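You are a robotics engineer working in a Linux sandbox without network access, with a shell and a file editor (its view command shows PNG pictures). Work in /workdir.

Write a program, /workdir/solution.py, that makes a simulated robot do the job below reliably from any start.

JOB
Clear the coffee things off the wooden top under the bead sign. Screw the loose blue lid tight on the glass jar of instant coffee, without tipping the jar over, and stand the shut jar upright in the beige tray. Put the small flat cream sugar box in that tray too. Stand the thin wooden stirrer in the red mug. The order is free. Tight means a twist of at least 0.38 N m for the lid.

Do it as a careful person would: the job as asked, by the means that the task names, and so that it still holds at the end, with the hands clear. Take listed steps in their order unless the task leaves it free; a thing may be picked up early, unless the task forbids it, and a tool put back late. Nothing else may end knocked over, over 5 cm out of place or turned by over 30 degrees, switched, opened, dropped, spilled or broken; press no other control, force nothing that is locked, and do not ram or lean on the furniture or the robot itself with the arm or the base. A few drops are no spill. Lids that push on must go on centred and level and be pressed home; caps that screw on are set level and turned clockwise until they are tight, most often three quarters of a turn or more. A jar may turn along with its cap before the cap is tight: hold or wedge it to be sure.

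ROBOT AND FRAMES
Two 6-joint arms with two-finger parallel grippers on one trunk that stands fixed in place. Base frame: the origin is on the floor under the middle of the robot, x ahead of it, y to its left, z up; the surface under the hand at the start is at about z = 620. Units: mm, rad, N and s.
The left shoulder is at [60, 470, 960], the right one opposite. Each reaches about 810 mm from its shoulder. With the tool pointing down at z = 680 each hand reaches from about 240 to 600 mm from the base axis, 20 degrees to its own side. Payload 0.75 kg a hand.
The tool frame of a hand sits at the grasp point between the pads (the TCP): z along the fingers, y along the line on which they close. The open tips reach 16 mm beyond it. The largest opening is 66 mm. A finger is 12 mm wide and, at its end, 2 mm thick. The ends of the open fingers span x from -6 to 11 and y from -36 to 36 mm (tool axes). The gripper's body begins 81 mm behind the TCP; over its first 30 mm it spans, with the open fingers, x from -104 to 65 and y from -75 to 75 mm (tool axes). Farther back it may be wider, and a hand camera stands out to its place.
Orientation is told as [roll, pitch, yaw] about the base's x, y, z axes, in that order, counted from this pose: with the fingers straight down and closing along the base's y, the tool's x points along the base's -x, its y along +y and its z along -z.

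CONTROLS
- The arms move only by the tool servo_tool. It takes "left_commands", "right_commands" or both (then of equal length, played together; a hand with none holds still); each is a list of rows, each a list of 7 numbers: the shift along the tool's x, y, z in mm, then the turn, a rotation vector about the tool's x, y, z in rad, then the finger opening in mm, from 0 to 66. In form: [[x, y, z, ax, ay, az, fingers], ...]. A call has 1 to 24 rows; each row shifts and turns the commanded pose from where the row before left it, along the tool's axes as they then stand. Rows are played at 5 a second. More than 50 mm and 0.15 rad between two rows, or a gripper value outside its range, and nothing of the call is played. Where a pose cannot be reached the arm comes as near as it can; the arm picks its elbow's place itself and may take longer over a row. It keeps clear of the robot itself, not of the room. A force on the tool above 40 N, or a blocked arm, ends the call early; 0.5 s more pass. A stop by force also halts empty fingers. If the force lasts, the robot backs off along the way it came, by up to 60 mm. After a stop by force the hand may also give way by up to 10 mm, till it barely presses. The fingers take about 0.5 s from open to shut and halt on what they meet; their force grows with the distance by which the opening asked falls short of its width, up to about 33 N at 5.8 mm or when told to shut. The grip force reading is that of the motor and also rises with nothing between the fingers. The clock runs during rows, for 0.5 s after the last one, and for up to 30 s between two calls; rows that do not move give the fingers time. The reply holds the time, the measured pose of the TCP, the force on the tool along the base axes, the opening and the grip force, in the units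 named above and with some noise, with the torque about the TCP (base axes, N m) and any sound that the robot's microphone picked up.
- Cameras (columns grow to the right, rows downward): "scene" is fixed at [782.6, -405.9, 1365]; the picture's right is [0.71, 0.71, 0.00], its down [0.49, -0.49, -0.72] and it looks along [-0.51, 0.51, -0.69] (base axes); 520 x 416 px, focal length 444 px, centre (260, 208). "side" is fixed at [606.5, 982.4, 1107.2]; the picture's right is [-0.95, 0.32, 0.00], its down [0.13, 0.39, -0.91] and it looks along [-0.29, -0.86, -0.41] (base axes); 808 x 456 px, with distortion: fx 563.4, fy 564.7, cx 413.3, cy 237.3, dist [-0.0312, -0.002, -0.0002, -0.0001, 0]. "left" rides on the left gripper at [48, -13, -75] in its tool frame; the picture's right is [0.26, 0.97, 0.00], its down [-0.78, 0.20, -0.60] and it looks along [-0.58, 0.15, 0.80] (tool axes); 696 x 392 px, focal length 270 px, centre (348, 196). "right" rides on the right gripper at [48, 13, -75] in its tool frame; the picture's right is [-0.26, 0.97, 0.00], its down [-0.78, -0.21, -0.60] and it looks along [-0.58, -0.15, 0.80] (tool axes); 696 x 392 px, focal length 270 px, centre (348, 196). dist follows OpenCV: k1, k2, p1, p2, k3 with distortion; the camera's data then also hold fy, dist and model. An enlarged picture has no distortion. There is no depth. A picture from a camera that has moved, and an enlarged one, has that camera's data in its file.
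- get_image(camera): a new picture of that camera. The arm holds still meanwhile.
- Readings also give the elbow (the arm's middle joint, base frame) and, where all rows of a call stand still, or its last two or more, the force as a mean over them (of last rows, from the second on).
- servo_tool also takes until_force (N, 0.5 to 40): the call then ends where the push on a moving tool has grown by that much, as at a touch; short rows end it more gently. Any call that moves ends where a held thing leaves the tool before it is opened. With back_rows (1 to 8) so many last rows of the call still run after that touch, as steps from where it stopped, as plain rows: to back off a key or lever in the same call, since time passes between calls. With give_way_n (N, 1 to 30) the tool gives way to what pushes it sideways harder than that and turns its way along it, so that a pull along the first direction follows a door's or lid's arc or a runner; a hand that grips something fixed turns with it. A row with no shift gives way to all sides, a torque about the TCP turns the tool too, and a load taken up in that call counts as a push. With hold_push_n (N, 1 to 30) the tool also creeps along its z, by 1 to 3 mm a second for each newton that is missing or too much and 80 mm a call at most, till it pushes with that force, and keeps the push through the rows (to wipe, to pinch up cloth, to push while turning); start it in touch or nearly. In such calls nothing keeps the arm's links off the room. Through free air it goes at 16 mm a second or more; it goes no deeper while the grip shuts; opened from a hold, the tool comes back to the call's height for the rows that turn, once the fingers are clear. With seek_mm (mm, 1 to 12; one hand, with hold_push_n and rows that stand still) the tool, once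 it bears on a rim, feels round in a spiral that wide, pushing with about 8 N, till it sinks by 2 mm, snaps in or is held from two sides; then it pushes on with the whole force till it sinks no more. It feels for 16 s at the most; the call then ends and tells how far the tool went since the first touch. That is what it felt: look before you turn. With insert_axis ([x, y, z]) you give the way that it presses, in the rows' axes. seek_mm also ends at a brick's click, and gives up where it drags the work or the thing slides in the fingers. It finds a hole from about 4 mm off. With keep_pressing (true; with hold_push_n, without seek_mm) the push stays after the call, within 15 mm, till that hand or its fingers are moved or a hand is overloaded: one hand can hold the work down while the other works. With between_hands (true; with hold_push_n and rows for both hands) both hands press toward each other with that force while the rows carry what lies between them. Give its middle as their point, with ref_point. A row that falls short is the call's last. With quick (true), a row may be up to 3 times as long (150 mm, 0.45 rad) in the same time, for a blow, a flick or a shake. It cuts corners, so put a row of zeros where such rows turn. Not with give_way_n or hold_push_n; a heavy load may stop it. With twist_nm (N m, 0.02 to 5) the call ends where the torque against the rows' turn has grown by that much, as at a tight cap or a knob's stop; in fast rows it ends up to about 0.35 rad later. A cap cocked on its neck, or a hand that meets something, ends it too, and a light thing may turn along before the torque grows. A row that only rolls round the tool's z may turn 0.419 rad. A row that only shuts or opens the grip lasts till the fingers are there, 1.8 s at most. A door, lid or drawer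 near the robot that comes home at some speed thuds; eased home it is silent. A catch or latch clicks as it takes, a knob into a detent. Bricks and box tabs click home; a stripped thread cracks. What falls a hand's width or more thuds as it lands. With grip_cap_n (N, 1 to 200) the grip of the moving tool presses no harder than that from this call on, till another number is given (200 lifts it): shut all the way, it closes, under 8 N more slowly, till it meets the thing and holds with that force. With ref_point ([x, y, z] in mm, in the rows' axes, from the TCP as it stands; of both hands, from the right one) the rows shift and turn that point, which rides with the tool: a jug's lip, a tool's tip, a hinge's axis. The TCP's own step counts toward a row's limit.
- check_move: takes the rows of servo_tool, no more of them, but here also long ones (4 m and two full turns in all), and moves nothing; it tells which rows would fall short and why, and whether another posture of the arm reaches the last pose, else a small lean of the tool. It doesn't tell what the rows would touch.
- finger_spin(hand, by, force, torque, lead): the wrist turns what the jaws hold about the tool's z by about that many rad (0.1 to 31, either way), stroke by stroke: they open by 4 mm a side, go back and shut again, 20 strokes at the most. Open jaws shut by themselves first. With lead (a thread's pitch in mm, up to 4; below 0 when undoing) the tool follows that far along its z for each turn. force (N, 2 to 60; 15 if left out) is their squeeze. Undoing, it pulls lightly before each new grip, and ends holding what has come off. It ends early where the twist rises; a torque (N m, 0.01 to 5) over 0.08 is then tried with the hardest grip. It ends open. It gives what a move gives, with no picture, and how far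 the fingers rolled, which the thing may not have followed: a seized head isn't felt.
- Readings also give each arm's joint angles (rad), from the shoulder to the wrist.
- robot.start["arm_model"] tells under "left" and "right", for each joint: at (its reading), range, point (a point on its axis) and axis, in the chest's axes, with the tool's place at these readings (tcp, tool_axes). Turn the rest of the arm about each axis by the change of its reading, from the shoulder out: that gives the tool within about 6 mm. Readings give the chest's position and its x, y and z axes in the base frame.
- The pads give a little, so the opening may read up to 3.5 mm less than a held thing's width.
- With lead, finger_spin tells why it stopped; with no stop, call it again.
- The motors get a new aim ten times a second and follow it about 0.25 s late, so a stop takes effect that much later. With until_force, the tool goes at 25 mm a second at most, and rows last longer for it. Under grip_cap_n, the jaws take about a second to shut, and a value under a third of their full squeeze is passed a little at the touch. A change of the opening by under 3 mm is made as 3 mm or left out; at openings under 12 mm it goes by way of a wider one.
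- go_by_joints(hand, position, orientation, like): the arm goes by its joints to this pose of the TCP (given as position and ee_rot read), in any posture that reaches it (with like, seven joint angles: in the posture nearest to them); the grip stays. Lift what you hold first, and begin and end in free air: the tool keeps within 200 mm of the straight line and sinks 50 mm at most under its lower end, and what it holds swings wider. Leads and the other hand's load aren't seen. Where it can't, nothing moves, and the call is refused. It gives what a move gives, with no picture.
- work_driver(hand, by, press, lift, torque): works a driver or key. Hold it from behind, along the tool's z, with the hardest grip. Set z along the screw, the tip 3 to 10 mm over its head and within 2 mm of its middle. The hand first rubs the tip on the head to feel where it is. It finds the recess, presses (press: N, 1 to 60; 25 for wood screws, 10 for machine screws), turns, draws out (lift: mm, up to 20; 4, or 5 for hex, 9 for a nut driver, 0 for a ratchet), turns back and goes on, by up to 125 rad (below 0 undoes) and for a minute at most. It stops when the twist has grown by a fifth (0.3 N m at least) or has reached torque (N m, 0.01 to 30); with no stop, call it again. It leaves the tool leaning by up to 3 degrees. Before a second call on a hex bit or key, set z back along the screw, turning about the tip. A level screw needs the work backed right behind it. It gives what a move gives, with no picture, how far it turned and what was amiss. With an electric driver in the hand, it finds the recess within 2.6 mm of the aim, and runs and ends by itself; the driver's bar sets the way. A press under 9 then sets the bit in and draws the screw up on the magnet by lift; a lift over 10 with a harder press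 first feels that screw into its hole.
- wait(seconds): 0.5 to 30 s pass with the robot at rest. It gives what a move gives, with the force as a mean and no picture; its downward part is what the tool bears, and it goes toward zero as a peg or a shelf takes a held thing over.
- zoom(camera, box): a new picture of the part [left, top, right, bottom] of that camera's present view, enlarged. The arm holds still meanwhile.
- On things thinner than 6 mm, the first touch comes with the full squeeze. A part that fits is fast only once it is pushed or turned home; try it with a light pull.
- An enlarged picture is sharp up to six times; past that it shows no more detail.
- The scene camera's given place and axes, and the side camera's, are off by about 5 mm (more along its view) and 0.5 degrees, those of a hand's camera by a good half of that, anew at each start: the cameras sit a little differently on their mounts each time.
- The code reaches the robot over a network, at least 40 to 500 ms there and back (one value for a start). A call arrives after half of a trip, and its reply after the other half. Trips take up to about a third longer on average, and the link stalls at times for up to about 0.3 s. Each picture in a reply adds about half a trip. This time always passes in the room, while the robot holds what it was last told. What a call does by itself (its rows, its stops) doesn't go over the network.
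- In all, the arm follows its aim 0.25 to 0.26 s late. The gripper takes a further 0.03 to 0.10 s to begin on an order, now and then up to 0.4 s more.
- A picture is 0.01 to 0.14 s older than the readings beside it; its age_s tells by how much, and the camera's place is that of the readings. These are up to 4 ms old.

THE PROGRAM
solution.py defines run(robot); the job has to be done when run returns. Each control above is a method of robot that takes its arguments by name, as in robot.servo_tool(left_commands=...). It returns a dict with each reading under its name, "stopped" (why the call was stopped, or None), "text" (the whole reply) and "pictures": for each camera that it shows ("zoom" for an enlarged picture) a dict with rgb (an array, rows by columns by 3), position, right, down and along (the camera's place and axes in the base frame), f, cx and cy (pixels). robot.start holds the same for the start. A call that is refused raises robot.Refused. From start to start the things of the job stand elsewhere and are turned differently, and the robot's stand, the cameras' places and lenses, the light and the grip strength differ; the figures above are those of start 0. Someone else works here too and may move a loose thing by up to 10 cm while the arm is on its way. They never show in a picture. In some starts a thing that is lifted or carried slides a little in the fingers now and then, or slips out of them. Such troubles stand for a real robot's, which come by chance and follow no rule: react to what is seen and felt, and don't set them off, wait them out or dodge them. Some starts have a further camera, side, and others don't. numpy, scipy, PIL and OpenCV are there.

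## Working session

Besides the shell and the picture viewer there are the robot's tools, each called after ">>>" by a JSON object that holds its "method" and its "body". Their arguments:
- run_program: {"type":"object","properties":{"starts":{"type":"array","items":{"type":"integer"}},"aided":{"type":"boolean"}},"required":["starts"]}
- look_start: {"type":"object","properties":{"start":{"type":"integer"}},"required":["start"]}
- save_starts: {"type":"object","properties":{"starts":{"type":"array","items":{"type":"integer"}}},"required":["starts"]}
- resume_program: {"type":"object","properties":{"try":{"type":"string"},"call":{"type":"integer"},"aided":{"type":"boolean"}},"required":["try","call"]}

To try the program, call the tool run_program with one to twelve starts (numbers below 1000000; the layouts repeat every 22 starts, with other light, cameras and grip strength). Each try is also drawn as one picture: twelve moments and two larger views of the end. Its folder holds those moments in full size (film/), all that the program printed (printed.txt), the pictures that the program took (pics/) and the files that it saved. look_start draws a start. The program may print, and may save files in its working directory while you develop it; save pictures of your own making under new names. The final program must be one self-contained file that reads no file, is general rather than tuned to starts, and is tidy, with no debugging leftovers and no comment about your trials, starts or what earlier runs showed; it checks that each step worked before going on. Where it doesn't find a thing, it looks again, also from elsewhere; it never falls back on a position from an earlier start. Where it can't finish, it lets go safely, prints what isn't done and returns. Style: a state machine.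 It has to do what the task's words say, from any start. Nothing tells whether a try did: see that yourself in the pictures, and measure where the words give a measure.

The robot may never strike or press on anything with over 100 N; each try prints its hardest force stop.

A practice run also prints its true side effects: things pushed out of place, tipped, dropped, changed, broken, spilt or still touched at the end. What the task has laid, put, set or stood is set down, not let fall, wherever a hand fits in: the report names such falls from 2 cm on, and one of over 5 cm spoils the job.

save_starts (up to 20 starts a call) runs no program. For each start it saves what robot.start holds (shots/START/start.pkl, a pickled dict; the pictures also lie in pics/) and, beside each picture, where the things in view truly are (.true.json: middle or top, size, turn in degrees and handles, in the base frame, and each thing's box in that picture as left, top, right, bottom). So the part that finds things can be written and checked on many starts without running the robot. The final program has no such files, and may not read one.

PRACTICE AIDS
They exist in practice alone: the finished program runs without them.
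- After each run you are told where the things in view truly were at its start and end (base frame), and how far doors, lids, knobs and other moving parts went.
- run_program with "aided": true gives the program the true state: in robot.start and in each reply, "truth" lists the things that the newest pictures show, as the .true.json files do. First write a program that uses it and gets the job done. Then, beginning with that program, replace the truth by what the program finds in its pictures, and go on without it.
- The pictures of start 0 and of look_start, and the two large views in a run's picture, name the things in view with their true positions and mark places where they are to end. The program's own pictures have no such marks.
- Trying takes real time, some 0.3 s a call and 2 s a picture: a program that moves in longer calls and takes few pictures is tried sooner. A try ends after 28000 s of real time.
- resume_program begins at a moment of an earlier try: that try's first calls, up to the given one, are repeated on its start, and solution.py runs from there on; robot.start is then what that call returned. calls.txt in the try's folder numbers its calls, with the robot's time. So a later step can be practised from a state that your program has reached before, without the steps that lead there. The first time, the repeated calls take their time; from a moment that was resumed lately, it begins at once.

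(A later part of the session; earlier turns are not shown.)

```bash
cd /workdir; sed -n 420,860p solution.py
```

```text
    def __init__(self, arms, shots):
        self.arms, self.shots = arms, shots
        self.features = [self.detect(shot) for shot in shots]
        self.unknowns = np.zeros(len(self.SPREAD))
        self.pairs = None                   # for each match: its two shots, its two rays and its likely height

    @staticmethod
    def detect(shot):
        """Rays and looks of the strongest features on the wood and of those elsewhere, under their likely heights."""
        sift = cv2.SIFT_create(contrastThreshold=0.003, enable_precise_upscale=True)
        points, looks = sift.detectAndCompute(cv2.cvtColor(shot.rgb, cv2.COLOR_RGB2GRAY), shot.eye.clear)
        pixels, looks = np.array([point.pt for point in points]), np.sqrt(looks / looks.sum(1, keepdims=True))
        wood = is_wood(*(cv2.GaussianBlur(tint, (0, 0), 1.8) for tint in shot.tints)) > 0.3
        wood = cv2.erode(wood.astype(np.uint8), np.ones((9, 9), np.uint8))
        order = np.argsort([-point.response for point in points])
        on_wood = wood[pixels[order, 1].astype(int), pixels[order, 0].astype(int)] > 0
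        groups = {TABLE: order[on_wood][:1000], 0.0: order[~on_wood][:1000]}
        return {level: (shot.rays(pixels[group]), looks[group]) for level, group in groups.items() if len(group) > 1}

    def models(self, unknowns):
        return {arm: (Chain(arm.side, part[:11]), part[11:]) for arm, part in zip(self.arms, np.split(unknowns, 2))}

    def cameras(self, unknowns):
        models = self.models(unknowns)
        poses = [shot.eye.pose(shot.joints, *models[shot.eye.arm]) for shot in self.shots]
        return np.array([pose[0] for pose in poses]), np.array([pose[1] for pose in poses])

    def match(self, gate, ratio):
        """Pairs of features that look alike and whose rays pass within the angle gate of each other."""
        places, axes = self.cameras(self.unknowns)
        pairs = []
        for (i, j), level in itertools.product(itertools.combinations(range(len(self.shots)), 2), (TABLE, 0.0)):
            if level not in self.features[i] or level not in self.features[j]:
                continue
            (rays_i, looks_i), (rays_j, looks_j) = self.features[i][level], self.features[j][level]
            a, b, base = rays_i @ axes[i].T, rays_j @ axes[j].T, unit(places[j] - places[i])
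            likeness = looks_i @ looks_j.T
            likeness *= np.abs(unit(np.cross(base, a)).astype(np.float32) @ b.T.astype(np.float32)) < gate
            likeness *= (a @ base)[:, None] > b @ base - gate
            own, best = np.arange(len(a)), likeness.argmax(1)
            first, mutual = likeness[own, best], likeness.argmax(0)[best] == own
            likeness[own, best] = 0
            good = mutual & (first > 0.9) & (1 - first < ratio ** 2 * (1 - likeness.max(1)))
            pairs.append(np.c_[np.tile([i, j], (good.sum(), 1)), rays_i[good], rays_j[best[good]],
                               np.full(good.sum(), level)])
        self.pairs = np.vstack(pairs)

    def misses(self, unknowns):
        """For each pair, in pixels: how far its rays miss each other, and how far they miss its likely height."""
        places, axes = self.cameras(unknowns)
        (i, j), level = self.pairs[:, :2].astype(int).T, self.pairs[:, 8]
        a = np.einsum("nij,nj->ni", axes[i], self.pairs[:, 2:5])
        b = np.einsum("nij,nj->ni", axes[j], self.pairs[:, 5:8])
        across_a, across_b = np.cross(places[j] - places[i], a), np.cross(places[j] - places[i], b)
        gap = (across_a * b).sum(1) / np.sqrt((across_a ** 2 + across_b ** 2).sum(1))
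        spot = sum(places[k] + ray * ((level - places[k, 2]) / np.minimum(ray[:, 2], -0.05))[:, None]
                   for k, ray in ((i, a), (j, b))) / 2
        parallax = np.arccos((unit(spot - places[i]) * unit(spot - places[j])).sum(1).clip(-1, 1))
        depth = (parallax - np.arccos((a * b).sum(1).clip(-1, 1))) / np.sqrt(2)
        return np.array([gap, depth]) * self.shots[0].focal

    def improve(self, scale, with_levels):
        """One robust Gauss-Newton step, in which misses beyond scale count less and less."""
        misses = self.misses(self.unknowns)
        weights = np.cumprod(1 / (1 + (misses / scale) ** 2), axis=0) * [[1], [with_levels]] / max(0.5, scale / 2)
        slopes = np.array([((self.misses(self.unknowns + nudge) - misses) * weights).ravel() / 1e-3
                           for nudge in np.diag(self.SPREAD * 1e-3)])
        pull = slopes @ (misses * weights).ravel() + self.unknowns / self.SPREAD
        self.unknowns = self.unknowns - self.SPREAD * np.linalg.solve(slopes @ slopes.T + np.eye(len(pull)), pull)
        return (np.abs(misses[0]) < 0.7).mean()

    def apply(self):
        """Calibrates the arms and gives the share of the pairs that bear the result out."""
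        self.match(0.25, 0.75)
        for scale in (20, 15, 10, 7, 5, 4, 3, 2, 2, 1.5, 1, 1):
            self.improve(scale, False)
        self.match(0.012, 0.8)
        for scale in (4, 3, 2, 1.5, 1, 1, 0.7, 0.7, 0.5, 0.5, 0.5, 0.5):
            share = self.improve(scale, True)
        for arm, model in self.models(self.unknowns).items():
            arm.chain, arm.eye.error = model
        return share


# Views for the survey, as x, y outward, z, roll, pitch and yaw of the right hand; the left hand's are mirrored.
VIEWS = [(340, 260, 980, 0, 0.25, 0), (300, 170, 1000, 0.15, 0.2, 0.45), (450, 200, 960, 0, 0.1, -0.1),
         (400, 170, 910, -0.2, 0.35, -0.7), (330, 340, 900, 0.25, 0.1, -0.5), (470, 330, 1010, 0.35, 0.3, 0.5),
         (360, 250, 900, -0.15, -0.15, 1.1), (300, 330, 1000, 0.1, -0.2, 0.3)]


def view_pose(arm, view):
    x, y, z, roll, pitch, yaw = view
    sign = arm.chain.sign
    return np.array([x, 40.0 - sign * y, z]), tool_axes(sign * roll, pitch, sign * yaw)


# ------------------------------------------------------------------------------------------------------ things

def ramp(value, zero, one):
    return np.clip((value - zero) / (one - zero), 0, 1)


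# Each of these rates pixels from 0 to 1 by their tints against the wood.

def is_wood(light, red, yellow):
    return ramp(np.hypot(red, yellow), 0.09, 0.04) * ramp(yellow - red, 0.09, 0.05) * ramp(light, -0.6, -0.4)


def is_blue(light, red, yellow):
    return ramp(yellow, -0.15, -0.4) * ramp(light - (red + 2 * yellow) / 3, -0.9, -0.55)


def is_red(light, red, yellow):
    return ramp(red, 0.05, 0.35)


def is_mug(light, red, yellow):
    grey = ramp(red, -0.04, -0.09) * ramp(yellow, -0.03, -0.08) * ramp(yellow, -0.35, -0.25) * ramp(light, -0.8, -0.5)
    return np.maximum(is_red(light, red, yellow), 0.6 * grey)


def is_jar(light, red, yellow):
    """Dark coffee or blue label."""
    return np.maximum(ramp(light, -0.2, -0.55) * ramp(red, 0.25, 0.1), is_blue(light, red, yellow))


def is_cream(light, red, yellow):
    return ramp(red, -0.03, -0.09) * ramp(yellow, -0.01, -0.05) * ramp(yellow, -0.25, -0.15) * ramp(light, -0.7, -0.4)


def is_beige(light, red, yellow):
    return ramp(yellow - red, 0.04, 0.09) * ramp(light, -0.8, -0.5)


def is_straw(light, red, yellow):
    """Yellower than what lies around it."""
    streak = (128 + 500 * np.minimum(1.5 * yellow, yellow - red)).clip(0, 255).astype(np.uint8)
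    return ramp(streak.astype(np.float32) - cv2.medianBlur(streak, 71), 10, 35) * ramp(light, -1.1, -0.8)


def unshaded(rate, dim):
    """A rating that leaves out what is as dim as that, as a thing is only in the shadow of a hand."""
    return lambda light, red, yellow: rate(light, red, yellow) * ramp(light, dim, dim + 0.2)


def greyness(light, red, yellow):
    """An open scale, on which the rim of the glass stands out against both wood and coffee."""
    return -light - 4 * red - 1.5 * yellow


@dataclass(frozen=True)
class Look:
    """How a thing shows in a picture."""
    body: object                        # rates the pixels that may belong to it
    edge: object                        # rates the pixels along its outline
    depth: float                        # that outline reaches so far down from its top
    inset: float = 0.0                  # and lies so far inside its footprint
    line: float = 0.0                   # width of the outline where it is a line, as that of glass is


@dataclass(frozen=True)
class Grip:
    """How a thing is held: the pads' height above its foot, the range of widths that they read, and so on."""
    height: float
    widths: tuple
    force: float = 200.0
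    weight: float = 0.0
    opening: float = OPEN


@dataclass(frozen=True)
class Thing:
    """A prism over a rectangle with rounded corners: half its straight sides, and the corners' radius."""
    name: str
    half: tuple
    radius: float
    height: float
    look: Look = None
    grip: Grip = None
    x: float = 0.0
    y: float = 0.0
    foot: float = TABLE
    yaw: float = 0.0
    tilt: float = 0.0                   # by how much it has fallen over, in the direction of yaw

    @property
    def base(self):
        return np.array([self.x, self.y, self.foot])

    @property
    def top(self):
        return self.base + self.height * self.axes[:, 2]

    @property
    def axes(self):
        return rot_z(self.yaw) @ rot_y(self.tilt)

    @property
    def is_round(self):
        return not any(self.half) and not self.tilt

    @property
    def size(self):
        """Radius of the circle round its footprint."""
        return np.hypot(*self.half) + self.radius

    def at(self, point, **changes):
        return replace(self, x=float(point[0]), y=float(point[1]), **changes)

    def moved(self, by):
        """The thing after a shift and a turn about the upright, given as four numbers."""
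        return self.at(self.base + by[:3], foot=self.foot + by[2], yaw=self.yaw + by[3])

    def outside(self, points):
        """How far points lie outside its footprint; below zero inside."""
        beyond = np.abs((points[..., :2] - self.base[:2]) @ rot_z(self.yaw)[:2, :2]) - self.half
        return np.linalg.norm(np.maximum(beyond, 0), axis=-1) + np.minimum(beyond.max(-1), 0) - self.radius

    def beside(self, points):
        """How far points lie beside it.  Of the tray, only the wall counts."""
        out = self.outside(points)
        return np.maximum(out, -out - TRAY_WALL if self.name == TRAY.name else 0)

    def ring(self, level, inset=0.0):
        """Points round its corners, so far above its foot."""
        angles = (np.arange(48) + 0.5) * np.pi / 24
        normals = np.c_[np.cos(angles), np.sin(angles)]
        flat = np.sign(normals) * self.half + normals * (self.radius - inset)
        return np.c_[flat, np.full(48, level)] @ self.axes.T + self.base


LID = Thing("lid", (0, 0), 32.5, 26.0, Look(is_blue, is_blue, 26, 1.0), Grip(14.5, (61, 65.3)))
JAR = Thing("jar", (0, 0), 40.0, 163.0, Look(is_jar, greyness, 0, 11.8, 2.0), Grip(152, (55, 64), weight=4.5))
SHUT_JAR = Thing("jar", (0, 0), 40.0, 167.0, Look(is_jar, is_blue, 24, 8.5), Grip(156, (61, 65.3), weight=4.5))
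UPTURNED_LID = replace(LID, name="upturned lid", grip=Grip(18, (61, 67), force=7))
LID_ON_EDGE = replace(UPTURNED_LID, name="lid on its edge", tilt=np.pi / 2)
FALLEN_JAR = replace(LID, name="jar", tilt=np.pi / 2, grip=Grip(0, (61, 65.3), force=14, weight=4.5))     # by its lid
FALLEN_BODY = Thing("jar's body", (44, 0), 40.0, 70.0, Look(is_jar, is_jar, 60, 5.0))
MUG = Thing("mug", (0, 0), 39.0, 95.0, Look(is_mug, is_red, 95))
HANDLE = Thing("handle", (14, 0), 7.0, 85.0)
BOX = Thing("sugar box", (29, 19), 1.0, 12.0, Look(unshaded(is_cream, -0.2), is_cream, 0, 0.8),
            Grip(9.5, (34, 63), force=7))
STIRRER = Thing("stirrer", (64, 4), 1.0, 4.0, Look(unshaded(is_straw, -0.4), is_straw, 4),
                Grip(6.5, (1.5, 12), force=15, opening=36))
TRAY = Thing("tray", (126, 96), 4.0, 40.0, Look(is_beige, is_beige, 40))
TRAY_WALL, TRAY_FLOOR, MUG_FLOOR = 8.0, TABLE + 4, TABLE + 6

HOLLOW = 0.22                       # the lid's mouth is lit more unevenly than this, its top less so

CELL = 3.0
SHIFTS = np.eye(4)[:3]              # the ways of a thing that moves without turning
GRID = np.mgrid[150:790:CELL, -560:700:CELL].transpose(1, 2, 0)


def plan_view(shots, rate, level):
    """The mean rating that the shots give each cell of the grid at that height; near shots count more."""
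    total, count = np.zeros(GRID.shape[:2], np.float32), np.full(GRID.shape[:2], 1e-6, np.float32)
    points = np.dstack([GRID, np.full(GRID.shape[:2], level)])
    for shot in shots:
        rating, seen = shot.sample(rate(*shot.tints), shot.project(points))
        weight = seen * np.minimum(1, 400 / np.linalg.norm(points - shot.camera()[0], axis=-1)) ** 3
        total += rating * weight
        count += weight
    return total / count


def average(view, mask):
    """The mean of a plan view over a mask, for each place of the mask."""
    return cv2.filter2D(view, -1, (mask / mask.sum()).astype(np.float32), borderType=cv2.BORDER_CONSTANT).clip(0)


def find_top(shots):
    """The cells of the grid that lie on the wooden top, in front of the drawers."""
    wood = cv2.erode((plan_view(shots, is_wood, TABLE) > 0.35).astype(np.uint8), np.ones((5, 5), np.uint8))
    _, parts, sizes, _ = cv2.connectedComponentsWithStats(wood)
    biggest = (parts == 1 + sizes[1:, cv2.CC_STAT_AREA].argmax()).astype(np.uint8)
    corners = cv2.boxPoints(cv2.minAreaRect(cv2.findNonZero(biggest)))
    return (cv2.fillConvexPoly(biggest, corners.round().astype(np.int32), 1) > 0) & (GRID[..., 0] < 750)


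def spot(thing, shots, free, tray=None):
    """The likeliest of the free cells for a thing and its score: filled with its colour, with bare ground round it."""
    def ground_view(is_ground):
        return plan_view(shots, lambda *tints: (0.25 + 0.75 * is_ground(*tints)) * (1 - thing.look.body(*tints)), TABLE)

    levels = np.linspace(0, min(thing.height, 110), 3) if thing.height > 20 else [thing.height / 2]
    bodies = [plan_view(shots, thing.look.body, TABLE + level) for level in levels]
    ground = ground_view(is_wood)
    if tray:
        ground = np.where(tray.outside(GRID) < 0, ground_view(is_beige), ground)
    reach = (thing.size + 24) // CELL * CELL
    cells = np.mgrid[-reach:reach + 1:CELL, -reach:reach + 1:CELL].transpose(1, 2, 0)
    best = 0.0, thing
    for yaw in [0.0] if thing.is_round else np.arange(0, np.pi, np.pi / 40):
        outside = thing.at((0, 0), yaw=yaw).outside(cells)
        around = (outside > 4) & (outside < 20)
        one_side = cells @ heading(yaw + np.pi / 2)[:2] > 0
        sides = [around & one_side, around & ~one_side] if thing.height < 20 else [around]
        bare = np.min([average(ground, side) for side in sides], axis=0)
        filled = np.min([average(body * free, outside < 0) for body in bodies], axis=0)
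        score = filled * bare ** (0.5 if thing.size < 60 else 0.15)
        cell = np.unravel_index(score.argmax(), score.shape)
        if score[cell] > best[0]:
            foot = TRAY_FLOOR if tray and tray.outside(GRID[cell]) < 0 else TABLE
            best = float(score[cell]), thing.at(GRID[cell], yaw=yaw, foot=foot)
    return best


def outline(thing, shot):
    """Points of a thing on its outline in a shot, and the outline's outward normals there."""
    corners = np.vstack([thing.ring(thing.height - down, thing.look.inset) for down in (0, thing.look.depth)])
    hull = corners[cv2.convexHull(shot.project(corners).astype(np.float32), returnPoints=False)[:, 0]]
    hull = np.vstack([hull, hull[:1]])
    sides = np.diff(shot.project(hull), axis=0)
    run = np.r_[0, np.linalg.norm(sides, axis=1).cumsum()]
    marks = (np.arange(120) + 0.5) / 120 * run[-1]
    normals = unit(sides[np.searchsorted(run, marks) - 1] @ [[0, -1], [1, 0]])
    return np.array([np.interp(marks, run, coordinate) for coordinate in hull.T]).T, normals


def refine(thing, shots, span=8.0, ways=None):
    """Moves a thing till its outline lies on the edges in the shots; tells what share of it does.

    The ways are the shifts and turns that it may make, each of about 1 mm; if not given, those on the table.
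    """
    if ways is None:
        ways = SHIFTS[:2] if thing.is_round else np.vstack([SHIFTS[:2], [0, 0, 0, 1 / thing.size]])
    images = [thing.look.edge(*shot.tints) for shot in shots]
    reach = 10 if len(ways) < 3 else 6
    step = span / reach
    while step > 0.1:
        trials = np.array(list(itertools.product(np.arange(-reach, reach + 1) * step, repeat=len(ways)))) @ ways
        contrasts, in_sight = [], []
        for shot, image in zip(shots, images):
            points, normals = outline(thing, shot)
            moves = trials[:, None, :3] + trials[:, None, 3:] * np.cross(UP, points - thing.base)
            pixels = shot.project(points + moves)
            scale = shot.focal / np.linalg.norm(thing.top - shot.camera()[0])
            across = normals * max(1.5, max(step, thing.look.line) * scale)
            (inner, on, outer), seen = zip(*(shot.sample(image, pixels + side * across) for side in (-1, 0, 1)))
            contrasts.append((on - np.maximum(inner, outer)).clip(-0.1, 0.4) if thing.look.line else inner - outer)
            in_sight.append(np.all(seen, axis=0))
        contrast, in_sight = np.hstack(contrasts), np.hstack(in_sight)
        best = (contrast * in_sight).sum(1).argmax()
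        thing, step, reach = thing.moved(trials[best]), step / 3, 3
    return float((contrast[best, in_sight[best]] > 0.12).sum() / max(in_sight[best].sum(), 60)), thing


def best_fit(fits):
    """The best of several results of refine."""
    return max(fits, key=lambda fit: fit[0])


def in_space(thing, shot):
    """Ways for refine in which a thing also nears or leaves the camera."""
    sight = thing.top - shot.camera()[0]
    return np.c_[[[1, 0, 0], [0, 1, 0], sight / abs(sight[2])], np.zeros(3)]


def shares(rate, shots, points):
    """For each shot that shows most of the points, their mean rating."""
    samples = (shot.sample(rate(*shot.tints), shot.project(points)[None]) for shot in shots)
    return [float(rating[seen].mean()) for rating, seen in samples if seen.mean() > 0.5]


def core(thing, levels, inset):
    """Points that fill a thing at these heights above its foot, up to so far from its side."""
    cells = thing.base + np.mgrid[-160:161:4, -160:161:4, 0:1].reshape(3, -1).T
    return np.vstack([cells[thing.outside(cells) < -inset] + UP * level for level in levels])


def has_gone(thing, shots):
    """Whether bare wood shows where a thing stood."""
    points = core(thing, np.array([0.2, 0.8]) * min(thing.height, 95), 9)
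    return max(shares(is_wood, shots, points), default=0) > 0.25


def locate(thing, shots, free, tray=None):
    """The thing where the shots show it, on the wood or in the tray, or None.  Its cells are no longer free."""
    score, thing = spot(thing, shots, free, tray)
    span = max(8.0, 0.6 * thing.height, thing.size / 4)
    quality, thing = (1.0, thing) if thing.look.line else refine(thing, shots, span)
    if score < 0.25 or quality < 0.5:
        return None
    free &= thing.beside(GRID) > 6
    return thing


def find_handle(mug, shots):
    """The handle, where the shots show the most red beside the mug."""
    yaws = np.arange(36) * np.pi / 18
    offsets = list(itertools.product((56, 64, 72), range(20, 80, 6)))
    points = np.array([[mug.base + out * heading(yaw) + UP * level for out, level in offsets] for yaw in yaws])
    redness = np.zeros(len(yaws))
    for shot in shots:
        red = is_red(*shot.tints)
        cv2.fillConvexPoly(red, shot.project(outline(replace(mug, radius=43), shot)[0]).round().astype(np.int32), 0)
        rating, seen = shot.sample(red, shot.project(points))
        redness += (rating * seen).mean(1)
    return HANDLE.at(mug.base + 57 * heading(yaws[redness.argmax()]), yaw=yaws[redness.argmax()])


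def hollowness(lid, shots):
    """How unevenly lit the lid's top is in the shots that face it: much if it is in truth the mouth."""
    face = np.vstack([lid.ring(lid.height, inset) for inset in range(5, 30, 4)])
    spreads = []
    for shot in shots:
        light, seen = shot.sample(shot.tints[0], shot.project(face)[None])
        blue = seen & (shot.sample(shot.tints[2], shot.project(face)[None])[0] < -0.3)
        if blue.mean() > 0.85 and unit(shot.camera()[0] - lid.top) @ lid.axes[:, 2] > 0.25:
            spreads.append(np.ptp(np.percentile(light[blue], (8, 80))))
    return np.median(spreads) if spreads else HOLLOW


def find_lid(shots, free, tray):
    """The loose lid, which after a fall may lie upturned or stand on its edge."""
    score, flat = spot(LID, shots, free, tray)
    fits = [refine(flat, shots, 16)]
    for yaw in np.arange(6) * np.pi / 6 if fits[0][0] < 0.8 else ():
        on_edge = LID_ON_EDGE.at(flat.base - 13 * heading(yaw), foot=flat.foot + LID.radius, yaw=yaw)
        fits.append(refine(refine(on_edge, shots, 30)[1], shots))
    quality, lid = best_fit(fits)
    if score < 0.2 or quality < 0.5:
        return None
    free &= lid.beside(GRID) > 6
    if lid.tilt:
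        return min(lid, lid.at(lid.top, yaw=lid.yaw + np.pi), key=lambda way: hollowness(way, shots))
    return UPTURNED_LID.at(lid.base, foot=lid.foot) if hollowness(lid, shots) > HOLLOW else lid


def find_lid_on(jar, shots):
    """The lid if it lies or sits on the jar, else None."""
    quality, lid = refine(LID.at(jar.base, foot=jar.top[2] - 11), shots, 16, SHIFTS)
    return lid if quality > 0.45 else None


def find_fallen(shots, free, tray):
    """The shut jar if it lies on its side, as its lid and its body."""
    body = refine(spot(FALLEN_BODY, shots, free, tray)[1], shots, 15)[1]
    ends = (FALLEN_JAR.at(body.base + 58 * heading(yaw), foot=TABLE + 52, yaw=yaw)
```

```bash
cd /workdir; sed -n 860,1290p solution.py
```

```text
    ends = (FALLEN_JAR.at(body.base + 58 * heading(yaw), foot=TABLE + 52, yaw=yaw)
            for yaw in (body.yaw, body.yaw + np.pi))
    _, lid = best_fit(refine(end, shots, 33, SHIFTS) for end in ends)
    quality, lid = refine(lid, shots)
    free &= body.beside(GRID) > 6
    return (lid, body) if quality > 0.45 else (None, None)


def by_its_rim(jar, shots):
    """The open jar, placed more exactly by its rim if that shows."""
    quality, seen = refine(jar, shots, 12)
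    return seen if quality > 0.13 else jar


def find_hanging(pinch, forward, before, after):
    """Points along the lower part of the held stirrer, or None if it does not show clearly.

    It is the thin line, running down from the pinch, along which two shots from one place differ.
    """
    change = np.abs(cv2.GaussianBlur(after.rgb.astype(np.float32) - before.rgb, (0, 0), 0.8)).max(2)
    across = unit(np.cross(UP, pinch - after.camera()[0]))
    swivels, offsets = np.mgrid[-1.2:1.2:0.02, -4:13].reshape(2, -1, 1, 1)
    lines = pinch + offsets * forward + np.linspace(30, 114, 35)[:, None] * (np.sin(swivels) * forward
                                                                             - np.cos(swivels) * UP)
    left, on, right = (after.sample(change, after.project(lines + aside * across))[0] for aside in (-12, 0, 12))
    ridge = on - np.maximum(left, right)
    best = np.sqrt(ridge.clip(0)).sum(1).argmax()
    return lines[best] if (ridge[best] > 6).mean() > 0.6 and abs(across @ forward) > 0.3 else None


def holds_stirrer(mug, shots):
    """Whether the stirrer shows as a yellow streak in the grey inside of the mug."""
    mouth = core(mug, [mug.height], 9)
    samples = [shot.sample(shot.tints[2], shot.project(mouth)[None]) for shot in shots]
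    streaks = [np.percentile(yellow[seen], 97) - np.median(yellow[seen])
               for yellow, seen in samples if seen.mean() > 0.7]
    return np.median(streaks or [0]) > 0.075

# ------------------------------------------------------------------------------------------------------- plans

HIGH = 880.0                        # above this height the hands are clear of all things
MARGINS = (24.0, 12.0, 10.0, 4.0)   # clearances to plan with, the safest first; the last two allow high lifts
LEANS = (0.0, 0.2, 0.35, 0.5, 0.6, 0.7, 0.85, 1.0)
LIFTS = ((18, 34, 58, 70, 85), (120, 190, 260))
SWINGS = sorted(np.arange(-7, 8) * 0.38, key=abs)
FURNITURE = [Thing("robot's bench", (140, 700), 0.0, 212.0, x=38), Thing("drawers", (100, 900), 0.0, 275.0, x=875),
             Thing("coffee machine", (150, 150), 0.0, 285.0, x=710, y=-530)]
SPOTS = np.mgrid[305:530:15, -40:330:15].reshape(2, -1).T        # where things may be put down for a while

# Balls that cover the hand, as x, y, z and radius in the tool's axes; for a finger, y counts from its pad.
PALM = np.array([[0, y, -98, 18] for y in (-58, -30, 0, 30, 58)]
                + [[50, -10, -85, 18], [50, 10, -85, 18], [28, 0, -108, 22], [-45, 0, -106, 25], [-82, 0, -108, 26],
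                   [0, 0, -140, 42], [0, 0, -200, 40]], float)
FINGER = np.array([[0, 2, 11, 5], [0, 4, -4, 10], [0, 6, -28, 16], [0, 8, -58, 21]], float)


def way_in(chain, thing, stance):
    """The stances that lead to a grasp: from high up to two close views, and on to the thing.

    Round things nearly fill the open fingers, which therefore come down beside them and slide over them.
    """
    beside = shifted(stance, -22 * chain.forward_of(stance))
    view = shifted(beside, -85 * chain.pose_of(stance)[1][:, 2])
    gate = raised(view, max(0.0, HIGH - view[2]))
    if thing.is_round:
        return [gate, view, raised(beside, 32), beside, stance]
    return [gate, view, raised(stance, 25), raised(stance, 18), stance]


def way_out(chain, stance):
    """The stances in which the hand leaves a thing: back along its fingers, and up."""
    back = shifted(stance, -45 * chain.pose_of(stance)[1][:, 2])
    return [back, raised(back, max(0.0, HIGH - back[2]))]


def way_to_wedge(chain, jar):
    """The stances in which the nearly level fingers come in astride the jar's neck, just above its shoulder."""
    stance = np.array([jar.x, jar.y, jar.foot, 1.35, 0.0])
    return [shifted(stance, UP * height - short * chain.forward_of(stance))
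            for short, height in ((135, 250), (80, 200), (50, 141), (0, 141))]


def middle_grasps(thing, leans=LEANS):
    return [np.array([thing.x, thing.y, thing.foot + thing.grip.height, lean, swing])
            for lean in leans for swing in SWINGS]


def box_grasps(chain, box, by_edge=False):
    """Stances for the box, the best first.  Far off it may be taken askew, by its near part or across its length."""
    ranked = set()
    turns = ((0, 0, 0), (0, 0.28, 0.4), (0, 0.52, 0.9), (1, 0, 1.2), (1, 0.12, 1.8), (0, 0.68, 2.0))
    for (across, askew, cost), sign, end, lean in itertools.product(turns, (1, -1), (0, np.pi), LEANS):
        facing = box.yaw + across * np.pi / 2 + end
        for short in (0, 11, box.half[across] - 2) if by_edge else (0, 11):
            pinch = box.base + UP * box.grip.height - short * heading(facing)
            swing = wrap(facing + sign * askew - chain.azimuth(pinch))
            ranked.add((cost + lean + (short / 18) ** 2, *pinch, lean, swing))
    return np.array(sorted(ranked))[:, 1:]


def tippings(chain, lid):
    """Stances for a fallen lid, each with the lean to which the hand has to tip it for it to roll upright."""
    if not lid.tilt:
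        return [(stance, after) for lean, after in ((1.0, 0.0), (0.0, 1.0)) for stance in middle_grasps(lid, [lean])]
    pinch = lid.top - lid.grip.height * lid.axes[:, 2]
    return [(np.array([*pinch, lean, wrap(lid.yaw + end - chain.azimuth(pinch))]), lean + tipping)
            for lean in LEANS for end, tipping in ((0, 0.35), (np.pi, -0.35)) if -0.2 < lean + tipping < 1.1]


@dataclass
class Transfer:
    """A plan to take a thing in one stance, lift it, and leave it in another stance."""
    arm: Arm
    thing: Thing
    pick: np.ndarray
    lift: float
    place: np.ndarray
    target: Thing

    def legs(self):
        """The ways on which the thing is carried.  From one to the next, high up, the arm goes by its joints."""
        level = self.pick[2] + self.lift
        up, down = [self.pick, raised(self.pick, self.lift)], [raised(self.place, level - self.place[2]), self.place]
        return [up, down] if level > HIGH else [up + down]


class Hanging(Transfer):
    """A plan to take the stirrer by one end and tip the hand till the other end hangs into the mug."""


class Rolling(Transfer):
    """A plan to take the fallen lid, tip it with the hand and roll it on over its edge, till it is upright."""

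    def roll(self):
        """The stances in which the lid, swivelling between the pads, rolls on the table to its place."""
        tipping, pinch = self.place[3] - self.pick[3], self.thing.grip.height
        way = -np.sign(tipping) * self.arm.chain.forward_of(self.place)
        stances = []
        for angle in np.linspace(self.thing.tilt + abs(tipping), 2.9, 14):
            corner, depth = (0, pinch) if angle < np.pi / 2 else (LID.height, pinch - LID.height)
            ahead, up = rot_z(-angle)[:2, :2] @ [-LID.radius, depth]
            pads = at_height(self.place, self.target.foot + up) + (ahead + corner - 42) * way
            swing = self.place[4] + self.arm.chain.azimuth(self.place) - self.arm.chain.azimuth(pads)
            stances.append(np.array([*pads, self.place[3], swing]))
        return stances

    def legs(self):
        roll = self.roll()
        return [[self.pick, raised(self.pick, self.lift), raised(roll[0], self.pick[2] + self.lift - roll[0][2]),
                 roll[0], roll[-1]]]


@dataclass
class Capping:
    """A plan to take the lid in this stance and screw it on the jar."""
    pick: np.ndarray


@dataclass
class Tightening:
    """A plan to take the lid on the jar in this stance, wedge the jar and turn the lid tight."""
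    pick: np.ndarray


class Room:
    """The things that are in the way, and the moves that clear them by a margin."""

    def __init__(self, things, margin):
        self.things, self.margin = list(things), margin

    def without(self, *things):
        return Room([other for other in self.things if other.name not in {thing.name for thing in things}], self.margin)

    def changed(self, thing):
        return Room([*self.without(thing).things, thing], self.margin)

    def sideways(self, points):
        """For each thing: how far points lie beside it, and the height of its top."""
        return ((thing.beside(points), thing.top[2] + thing.radius * np.sin(thing.tilt))
                for thing in self.things + FURNITURE)

    def has_space(self, thing):
        """Whether a thing can stand at its place, which is in the tray if its foot is."""
        in_tray = any(other.name == TRAY.name and other.outside(thing.base) < 0 for other in self.things)
        return (in_tray == (thing.foot == TRAY_FLOOR)
                and all(out > thing.size + self.margin for out, _ in self.without(thing).sideways(thing.base)))

    def admits(self, arm, stances, opening=OPEN):
        """Whether the arm can pass through these stances without flipping its wrist."""
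        path, q = [], np.zeros(6)
        for stance in between(stances, 30):
            pose = arm.chain.pose_of(stance)
            q = arm.chain.inverse(pose, q)
            if not arm.chain.allows(pose, q, self.margin / 2) or (path and np.abs(q - path[-1][1]).max() > 1.2):
                return False
            path.append((pose, q))
        fingers = FINGER + [0, opening / 2, 0, 0]
        hand = np.vstack([PALM, fingers, fingers * [1, -1, 1, 1]])
        balls = []
        for (position, axes), q in path:
            elbow, wrist = arm.chain.links(q)[1][2:4]
            balls.append(np.vstack([position + hand[:, :3] @ axes.T, wrist + np.outer([0.2, 0.45], elbow - wrist)]))
        balls, radii = np.array(balls), np.r_[hand[:, 3], 38, 38]
        return all((np.hypot(out, np.maximum(balls[..., 2] - top, 0)) > radii + self.margin).all()
                   for out, top in self.sideways(balls))

    def can_grasp(self, arm, thing, stance):
        way = way_in(arm.chain, thing, stance)
        return all(self.without(thing).admits(arm, part, thing.grip.opening) for part in (way[-1:], way))

    def grasps(self, arm, thing, lean):
        """The stances with this lean in which the arm can take or leave a thing by its middle."""
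        return (stance for stance in middle_grasps(thing, [lean]) if self.can_grasp(arm, thing, stance))

    def least_lift(self, thing, end):
        """The lift with which a thing clears what lies on the straight way to end, even if it slides in the grip."""
        crossed = [top for out, top in self.without(thing).sideways(np.linspace(thing.base, end[:3], 60))
                   if out.min() < thing.size + max(self.margin, 10)]
        spare = max(12, thing.height - thing.grip.height + 4)
        return max([12, *(top - thing.foot + spare for top in crossed)])

    def can_do(self, plan):
        legs = plan.legs()
        legs[0] = way_in(plan.arm.chain, plan.thing, plan.pick) + legs[0]
        legs[-1] = legs[-1] + way_out(plan.arm.chain, legs[-1][-1])
        return all(self.without(plan.thing).admits(plan.arm, leg, plan.thing.grip.opening) for leg in legs)

    def transfer(self, arm, thing, stances, targets):
        """A plan that takes a thing in the first possible of the stances to the first possible target, or None.

        Low ways come first, so that what slips out does not fall far.
        """
        picks = {}
        for stance in stances:
            if len(picks.get(stance[3], ())) < 2 and self.can_grasp(arm, thing, stance):
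                picks.setdefault(stance[3], []).append(stance)
        leans = sorted(picks, key=lambda lean: arm.chain.strain(picks[lean][0])) if thing.is_round else picks
        for lifts, lean, target in itertools.product(LIFTS if self.margin < MARGINS[1] else LIFTS[:1], leans, targets):
            enough = [lift for lift in lifts if lift >= self.least_lift(thing, target.base)]
            places = self.grasps(arm, target, lean) if enough else ()
            for lift, place, pick in itertools.product(enough, places, picks[lean]):
                plan = Transfer(arm, thing, pick, lift, place, target)
                if self.can_do(plan):
                    return plan
        return None

    def spots(self, thing, near):
        """The thing at each free spot of the table, the closest to near first."""
        placed = (thing.at(point, foot=TABLE) for point in sorted(SPOTS, key=lambda point: apart(point, near)))
        return [other for other in placed if self.has_space(other)]

    def spots_in(self, tray, thing, side):
        """The thing at each free spot in the tray, beginning at the end that lies toward side."""
        best = tray.base + 58 * heading(tray.yaw) * np.sign(heading(tray.yaw) @ side)
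        points = tray.base + np.mgrid[-84:85:14, -42:43:14, 0:1].reshape(3, -1).T @ rot_z(tray.yaw).T
        placed = (thing.at(point, foot=TRAY_FLOOR) for point in sorted(points, key=lambda point: apart(point, best)))
        return [other for other in placed if self.has_space(other)]


class Planner:
    """Chooses how to do each part of the job, from where the things are.  Each choice is None if there is no way."""
    BENCH = (365.0, 95.0)               # about here both hands can best work on the jar
    YARD = (320.0, -40.0)               # and here the right hand can best roll the lid over

    def __init__(self, link, things, margin):
        self.left, self.right = link.arms
        self.things, self.room = things, Room(things.values(), margin)

    def is_handy(self, thing):
        """Whether the upright left hand has room to work above a thing."""
        return apart(thing.base, self.left.chain.shoulder) < 545 - self.room.margin / 2

    def box_to_tray(self):
        """Lays the box at one end of the tray, which leaves the rest to the jar, or anywhere once that is in."""
        box, tray = self.things[BOX.name], self.things[TRAY.name]
        spots = [spot for spot in self.room.spots_in(tray, box, heading(-np.pi / 3))
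                 if abs((spot.base - tray.base) @ heading(tray.yaw)) > 40 or self.things[JAR.name].foot == TRAY_FLOOR]
        return self.room.transfer(self.left, box, box_grasps(self.left.chain, box), spots)

    def box_relay(self):
        """Brings the box, if need be by its very edge, to where the left hand can take it with ease."""
        box = self.things[BOX.name]
        spots = [replace(spot, radius=box.radius) for spot in self.room.spots(replace(box, radius=16), self.BENCH)
                 if self.is_handy(spot) and apart(box.base, self.BENCH) > apart(spot.base, self.BENCH) + 25]
        plans = (self.room.transfer(arm, box, box_grasps(arm.chain, box, by_edge), spots)
                 for by_edge in (False, True) for arm in (self.left, self.right))
        return next(filter(None, plans), None)

    def suits_capping(self, jar, margin):
        """Whether the left hand can turn a lid on the jar at this place while the right one wedges it."""
        way = way_to_wedge(self.right.chain, jar)
        shoulder_angle = self.right.chain.inverse(self.right.chain.pose_of(way[-1]))[1]
        return (jar.foot == TABLE and apart(jar.base, self.left.chain.shoulder) < 540 - margin
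                and shoulder_angle < 1.11 - margin / 800
                and Room(self.room.things, margin).without(JAR, LID).admits(self.right, way))

    def lid_grasp(self, room=None, lid=None):
        """The stance in which the left hand takes the lid upright."""
        lid, room = lid or self.things[LID.name], room or self.room
        return next((room.without(JAR) if lid.foot > TRAY_FLOOR else room).grasps(self.left, lid, 0.0), None)

    def lid_relay(self, room=None):
        """Brings the lid to where the left hand can take it upright."""
        lid, room = self.things[LID.name], room or self.room
        spots = [spot for spot in room.spots(lid, lid.base) if self.is_handy(spot)
                 and apart(spot.base, lid.base) > 10 and self.lid_grasp(room, spot) is not None]
        plans = [room.transfer(arm, lid, middle_grasps(lid), spots) for arm in (self.left, self.right)]
        return min(filter(None, plans), key=lambda plan: plan.lift / 100 + plan.pick[3], default=None)

    def lid_over(self):
        """Rolls the fallen lid upright, or else brings it nearer to where the right hand has room for that."""
        lid = self.things.get(UPTURNED_LID.name) or self.things[LID_ON_EDGE.name]
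        spots = [LID.at(spot.base) for spot in self.room.spots(replace(lid, radius=45), lid.base)]
        room = self.room.without(lid)
        for arm, (pick, lean) in ((arm, way) for arm in (self.right, self.left) for way in tippings(arm.chain, lid)):
            for spot in spots[::3] if room.can_grasp(arm, lid, pick) else ():
                lift = max(40, self.room.least_lift(lid, spot.base) + 25)
                for place in room.grasps(arm, spot, lean) if lift < 100 else ():
                    plan = Rolling(arm, lid, pick, lift, place, spot)
                    if room.can_do(plan):
                        return plan
        spots = [spot for spot in self.room.spots(lid, self.YARD)
                 if not lid.tilt and apart(spot.base, self.YARD) < apart(lid.base, self.YARD) - 25]
        plans = (self.room.transfer(arm, lid, middle_grasps(lid), spots) for arm in (self.right, self.left))
        return next(filter(None, plans), None)

    def jar_shift(self):
        """Brings the jar to where it can be capped and does not block the lid."""
        jar = self.things[JAR.name]
        spots = [spot for spot in self.room.spots(jar, self.BENCH) if self.suits_capping(spot, self.room.margin)]
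        arms = sorted((self.left, self.right), key=lambda arm: apart(jar.base, arm.chain.shoulder))
        for spot in spots:
            plan = next(filter(None, (self.room.transfer(arm, jar, middle_grasps(jar), [spot]) for arm in arms)), None)
            room = self.room.changed(spot)
            if plan and (LID.name not in self.things or self.lid_grasp(room) is not None or self.lid_relay(room)):
                return plan
        return None

    def lid_to_jar(self):
        """The next step toward a tight lid."""
        jar = self.things[JAR.name]
        if not self.suits_capping(jar, self.room.margin / 2 - 3):
            return self.jar_shift()
        if LID.name not in self.things:
            swing = self.right.chain.azimuth(jar.base) - self.left.chain.azimuth(jar.base) - 0.65
            return Tightening(np.array([jar.x, jar.y, jar.foot + jar.grip.height, 0.0, swing]))
        pick = self.lid_grasp()
        return Capping(pick) if pick is not None else self.lid_relay() or self.jar_shift()

    def jar_to_tray(self):
        """Holds the jar deep, so that its lid stays between the fingers should it slide down on the tray's wall."""
        jar = replace(self.things[JAR.name], grip=replace(SHUT_JAR.grip, height=143))
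        spots = self.room.spots_in(self.things[TRAY.name], jar, heading(2 * np.pi / 3))
        return self.room.transfer(self.left, jar, middle_grasps(jar), spots)

    def jar_upright(self):
        """Lifts the fallen jar by its lid, so that it swings upright between the pads, and stands it close by."""
        jar, body, room = self.things[JAR.name], self.things[FALLEN_BODY.name], self.room.without(FALLEN_BODY)
        spots = room.spots_in(self.things[TRAY.name], SHUT_JAR, UP) + room.spots(SHUT_JAR, body.base)
        spots.sort(key=lambda spot: apart(spot.base, body.base))
        pinch = (jar.base + jar.top) / 2
        for lean, arm, facing in itertools.product(LEANS[:6], (self.left, self.right), (jar.yaw + np.pi, jar.yaw)):
            pick = np.array([*pinch, lean, wrap(facing - arm.chain.azimuth(pinch))])
            if not room.without(TRAY).can_grasp(arm, jar, pick):
                continue
            for spot in spots[:20]:
                for place in room.grasps(arm, spot, lean):
                    plan = Transfer(arm, jar, pick, 840 - pinch[2], place, spot)
                    if room.without(TRAY).can_do(plan):
                        return plan
        return None

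    def stirrer_to_mug(self):
        """The more upright the stirrer hangs, the better."""
        stirrer, mug = self.things[STIRRER.name], self.things[MUG.name]
        for tipping, arm, lean, end in itertools.product((1.45, 1.3, 1.15), (self.right, self.left),
                                                         (-0.35, -0.15, 0.0, 0.2), (0, np.pi)):
            pinch = stirrer.base + 52 * heading(stirrer.yaw + end) + UP * stirrer.grip.height
            pick = np.array([*pinch, lean, wrap(stirrer.yaw + end - arm.chain.azimuth(pinch))])
            for swing in SWINGS if self.room.can_grasp(arm, stirrer, pick) else ():
                place = np.array([mug.x, mug.y, MUG_FLOOR + 4 + 117 * np.sin(tipping), lean + tipping, swing])
                place = shifted(place, 72 * np.cos(tipping) * arm.chain.forward_of(place))
                plan = Hanging(arm, stirrer, pick, 300, place, stirrer.at(mug.base, foot=MUG_FLOOR))
                if self.room.can_do(plan):
                    return plan
        return None


# ------------------------------------------------------------------------------------------------------ skills

REST = {"left": np.array([300, 400, 960, 0.45, -0.97]), "right": np.array([330, -330, 960, 0.45, 0.85])}
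TIGHT = 0.58                        # N m; the twist to reach, well over the 0.38 asked for
SLID = 8.0                          # a thing that has slid this far in the fingers is taken anew


def taken_along(chain, stance, before, after):
    """The stance for a thing that stands a little differently than was thought."""
    turn = after.yaw - before.yaw
    pads = after.base + rot_z(turn) @ (stance[:3] - before.base)
    return np.array([*pads, stance[3], stance[4] + turn + chain.azimuth(stance) - chain.azimuth(pads)])


def turned(pose, centre, angle):
    """A pose after a turn about the upright through centre."""
    return centre + rot_z(angle) @ (pose[0] - centre), rot_z(angle) @ pose[1]


class Hands:
    """What the hands can do with the things as these were last seen.  A skill that fails raises Setback."""

    def __init__(self, link):
        self.link, self.things = link, {}
        self.left, self.right = link.arms
        self.borne = None               # the plan that would put back what a hand has lifted

    def watch(self, *held):
        """Makes sure that the bigger things still stand where they were seen."""
        shots = [arm.shoot() for arm in self.link.arms]
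        for name in {JAR.name, MUG.name, TRAY.name} - {thing.name for thing in held}:
            if has_gone(self.things[name], shots):
                raise Setback(f"the {name} has been moved")

    @staticmethod
    def look_at(thing, shots, span, ways=None):
        quality, seen = refine(thing, shots, span, ways)
        if quality < (0.28 if thing.look.line else 0.4):
            raise Setback(f"the {thing.name} is not where it was expected")
        return seen

    @staticmethod
    def holds(arm, thing):
```

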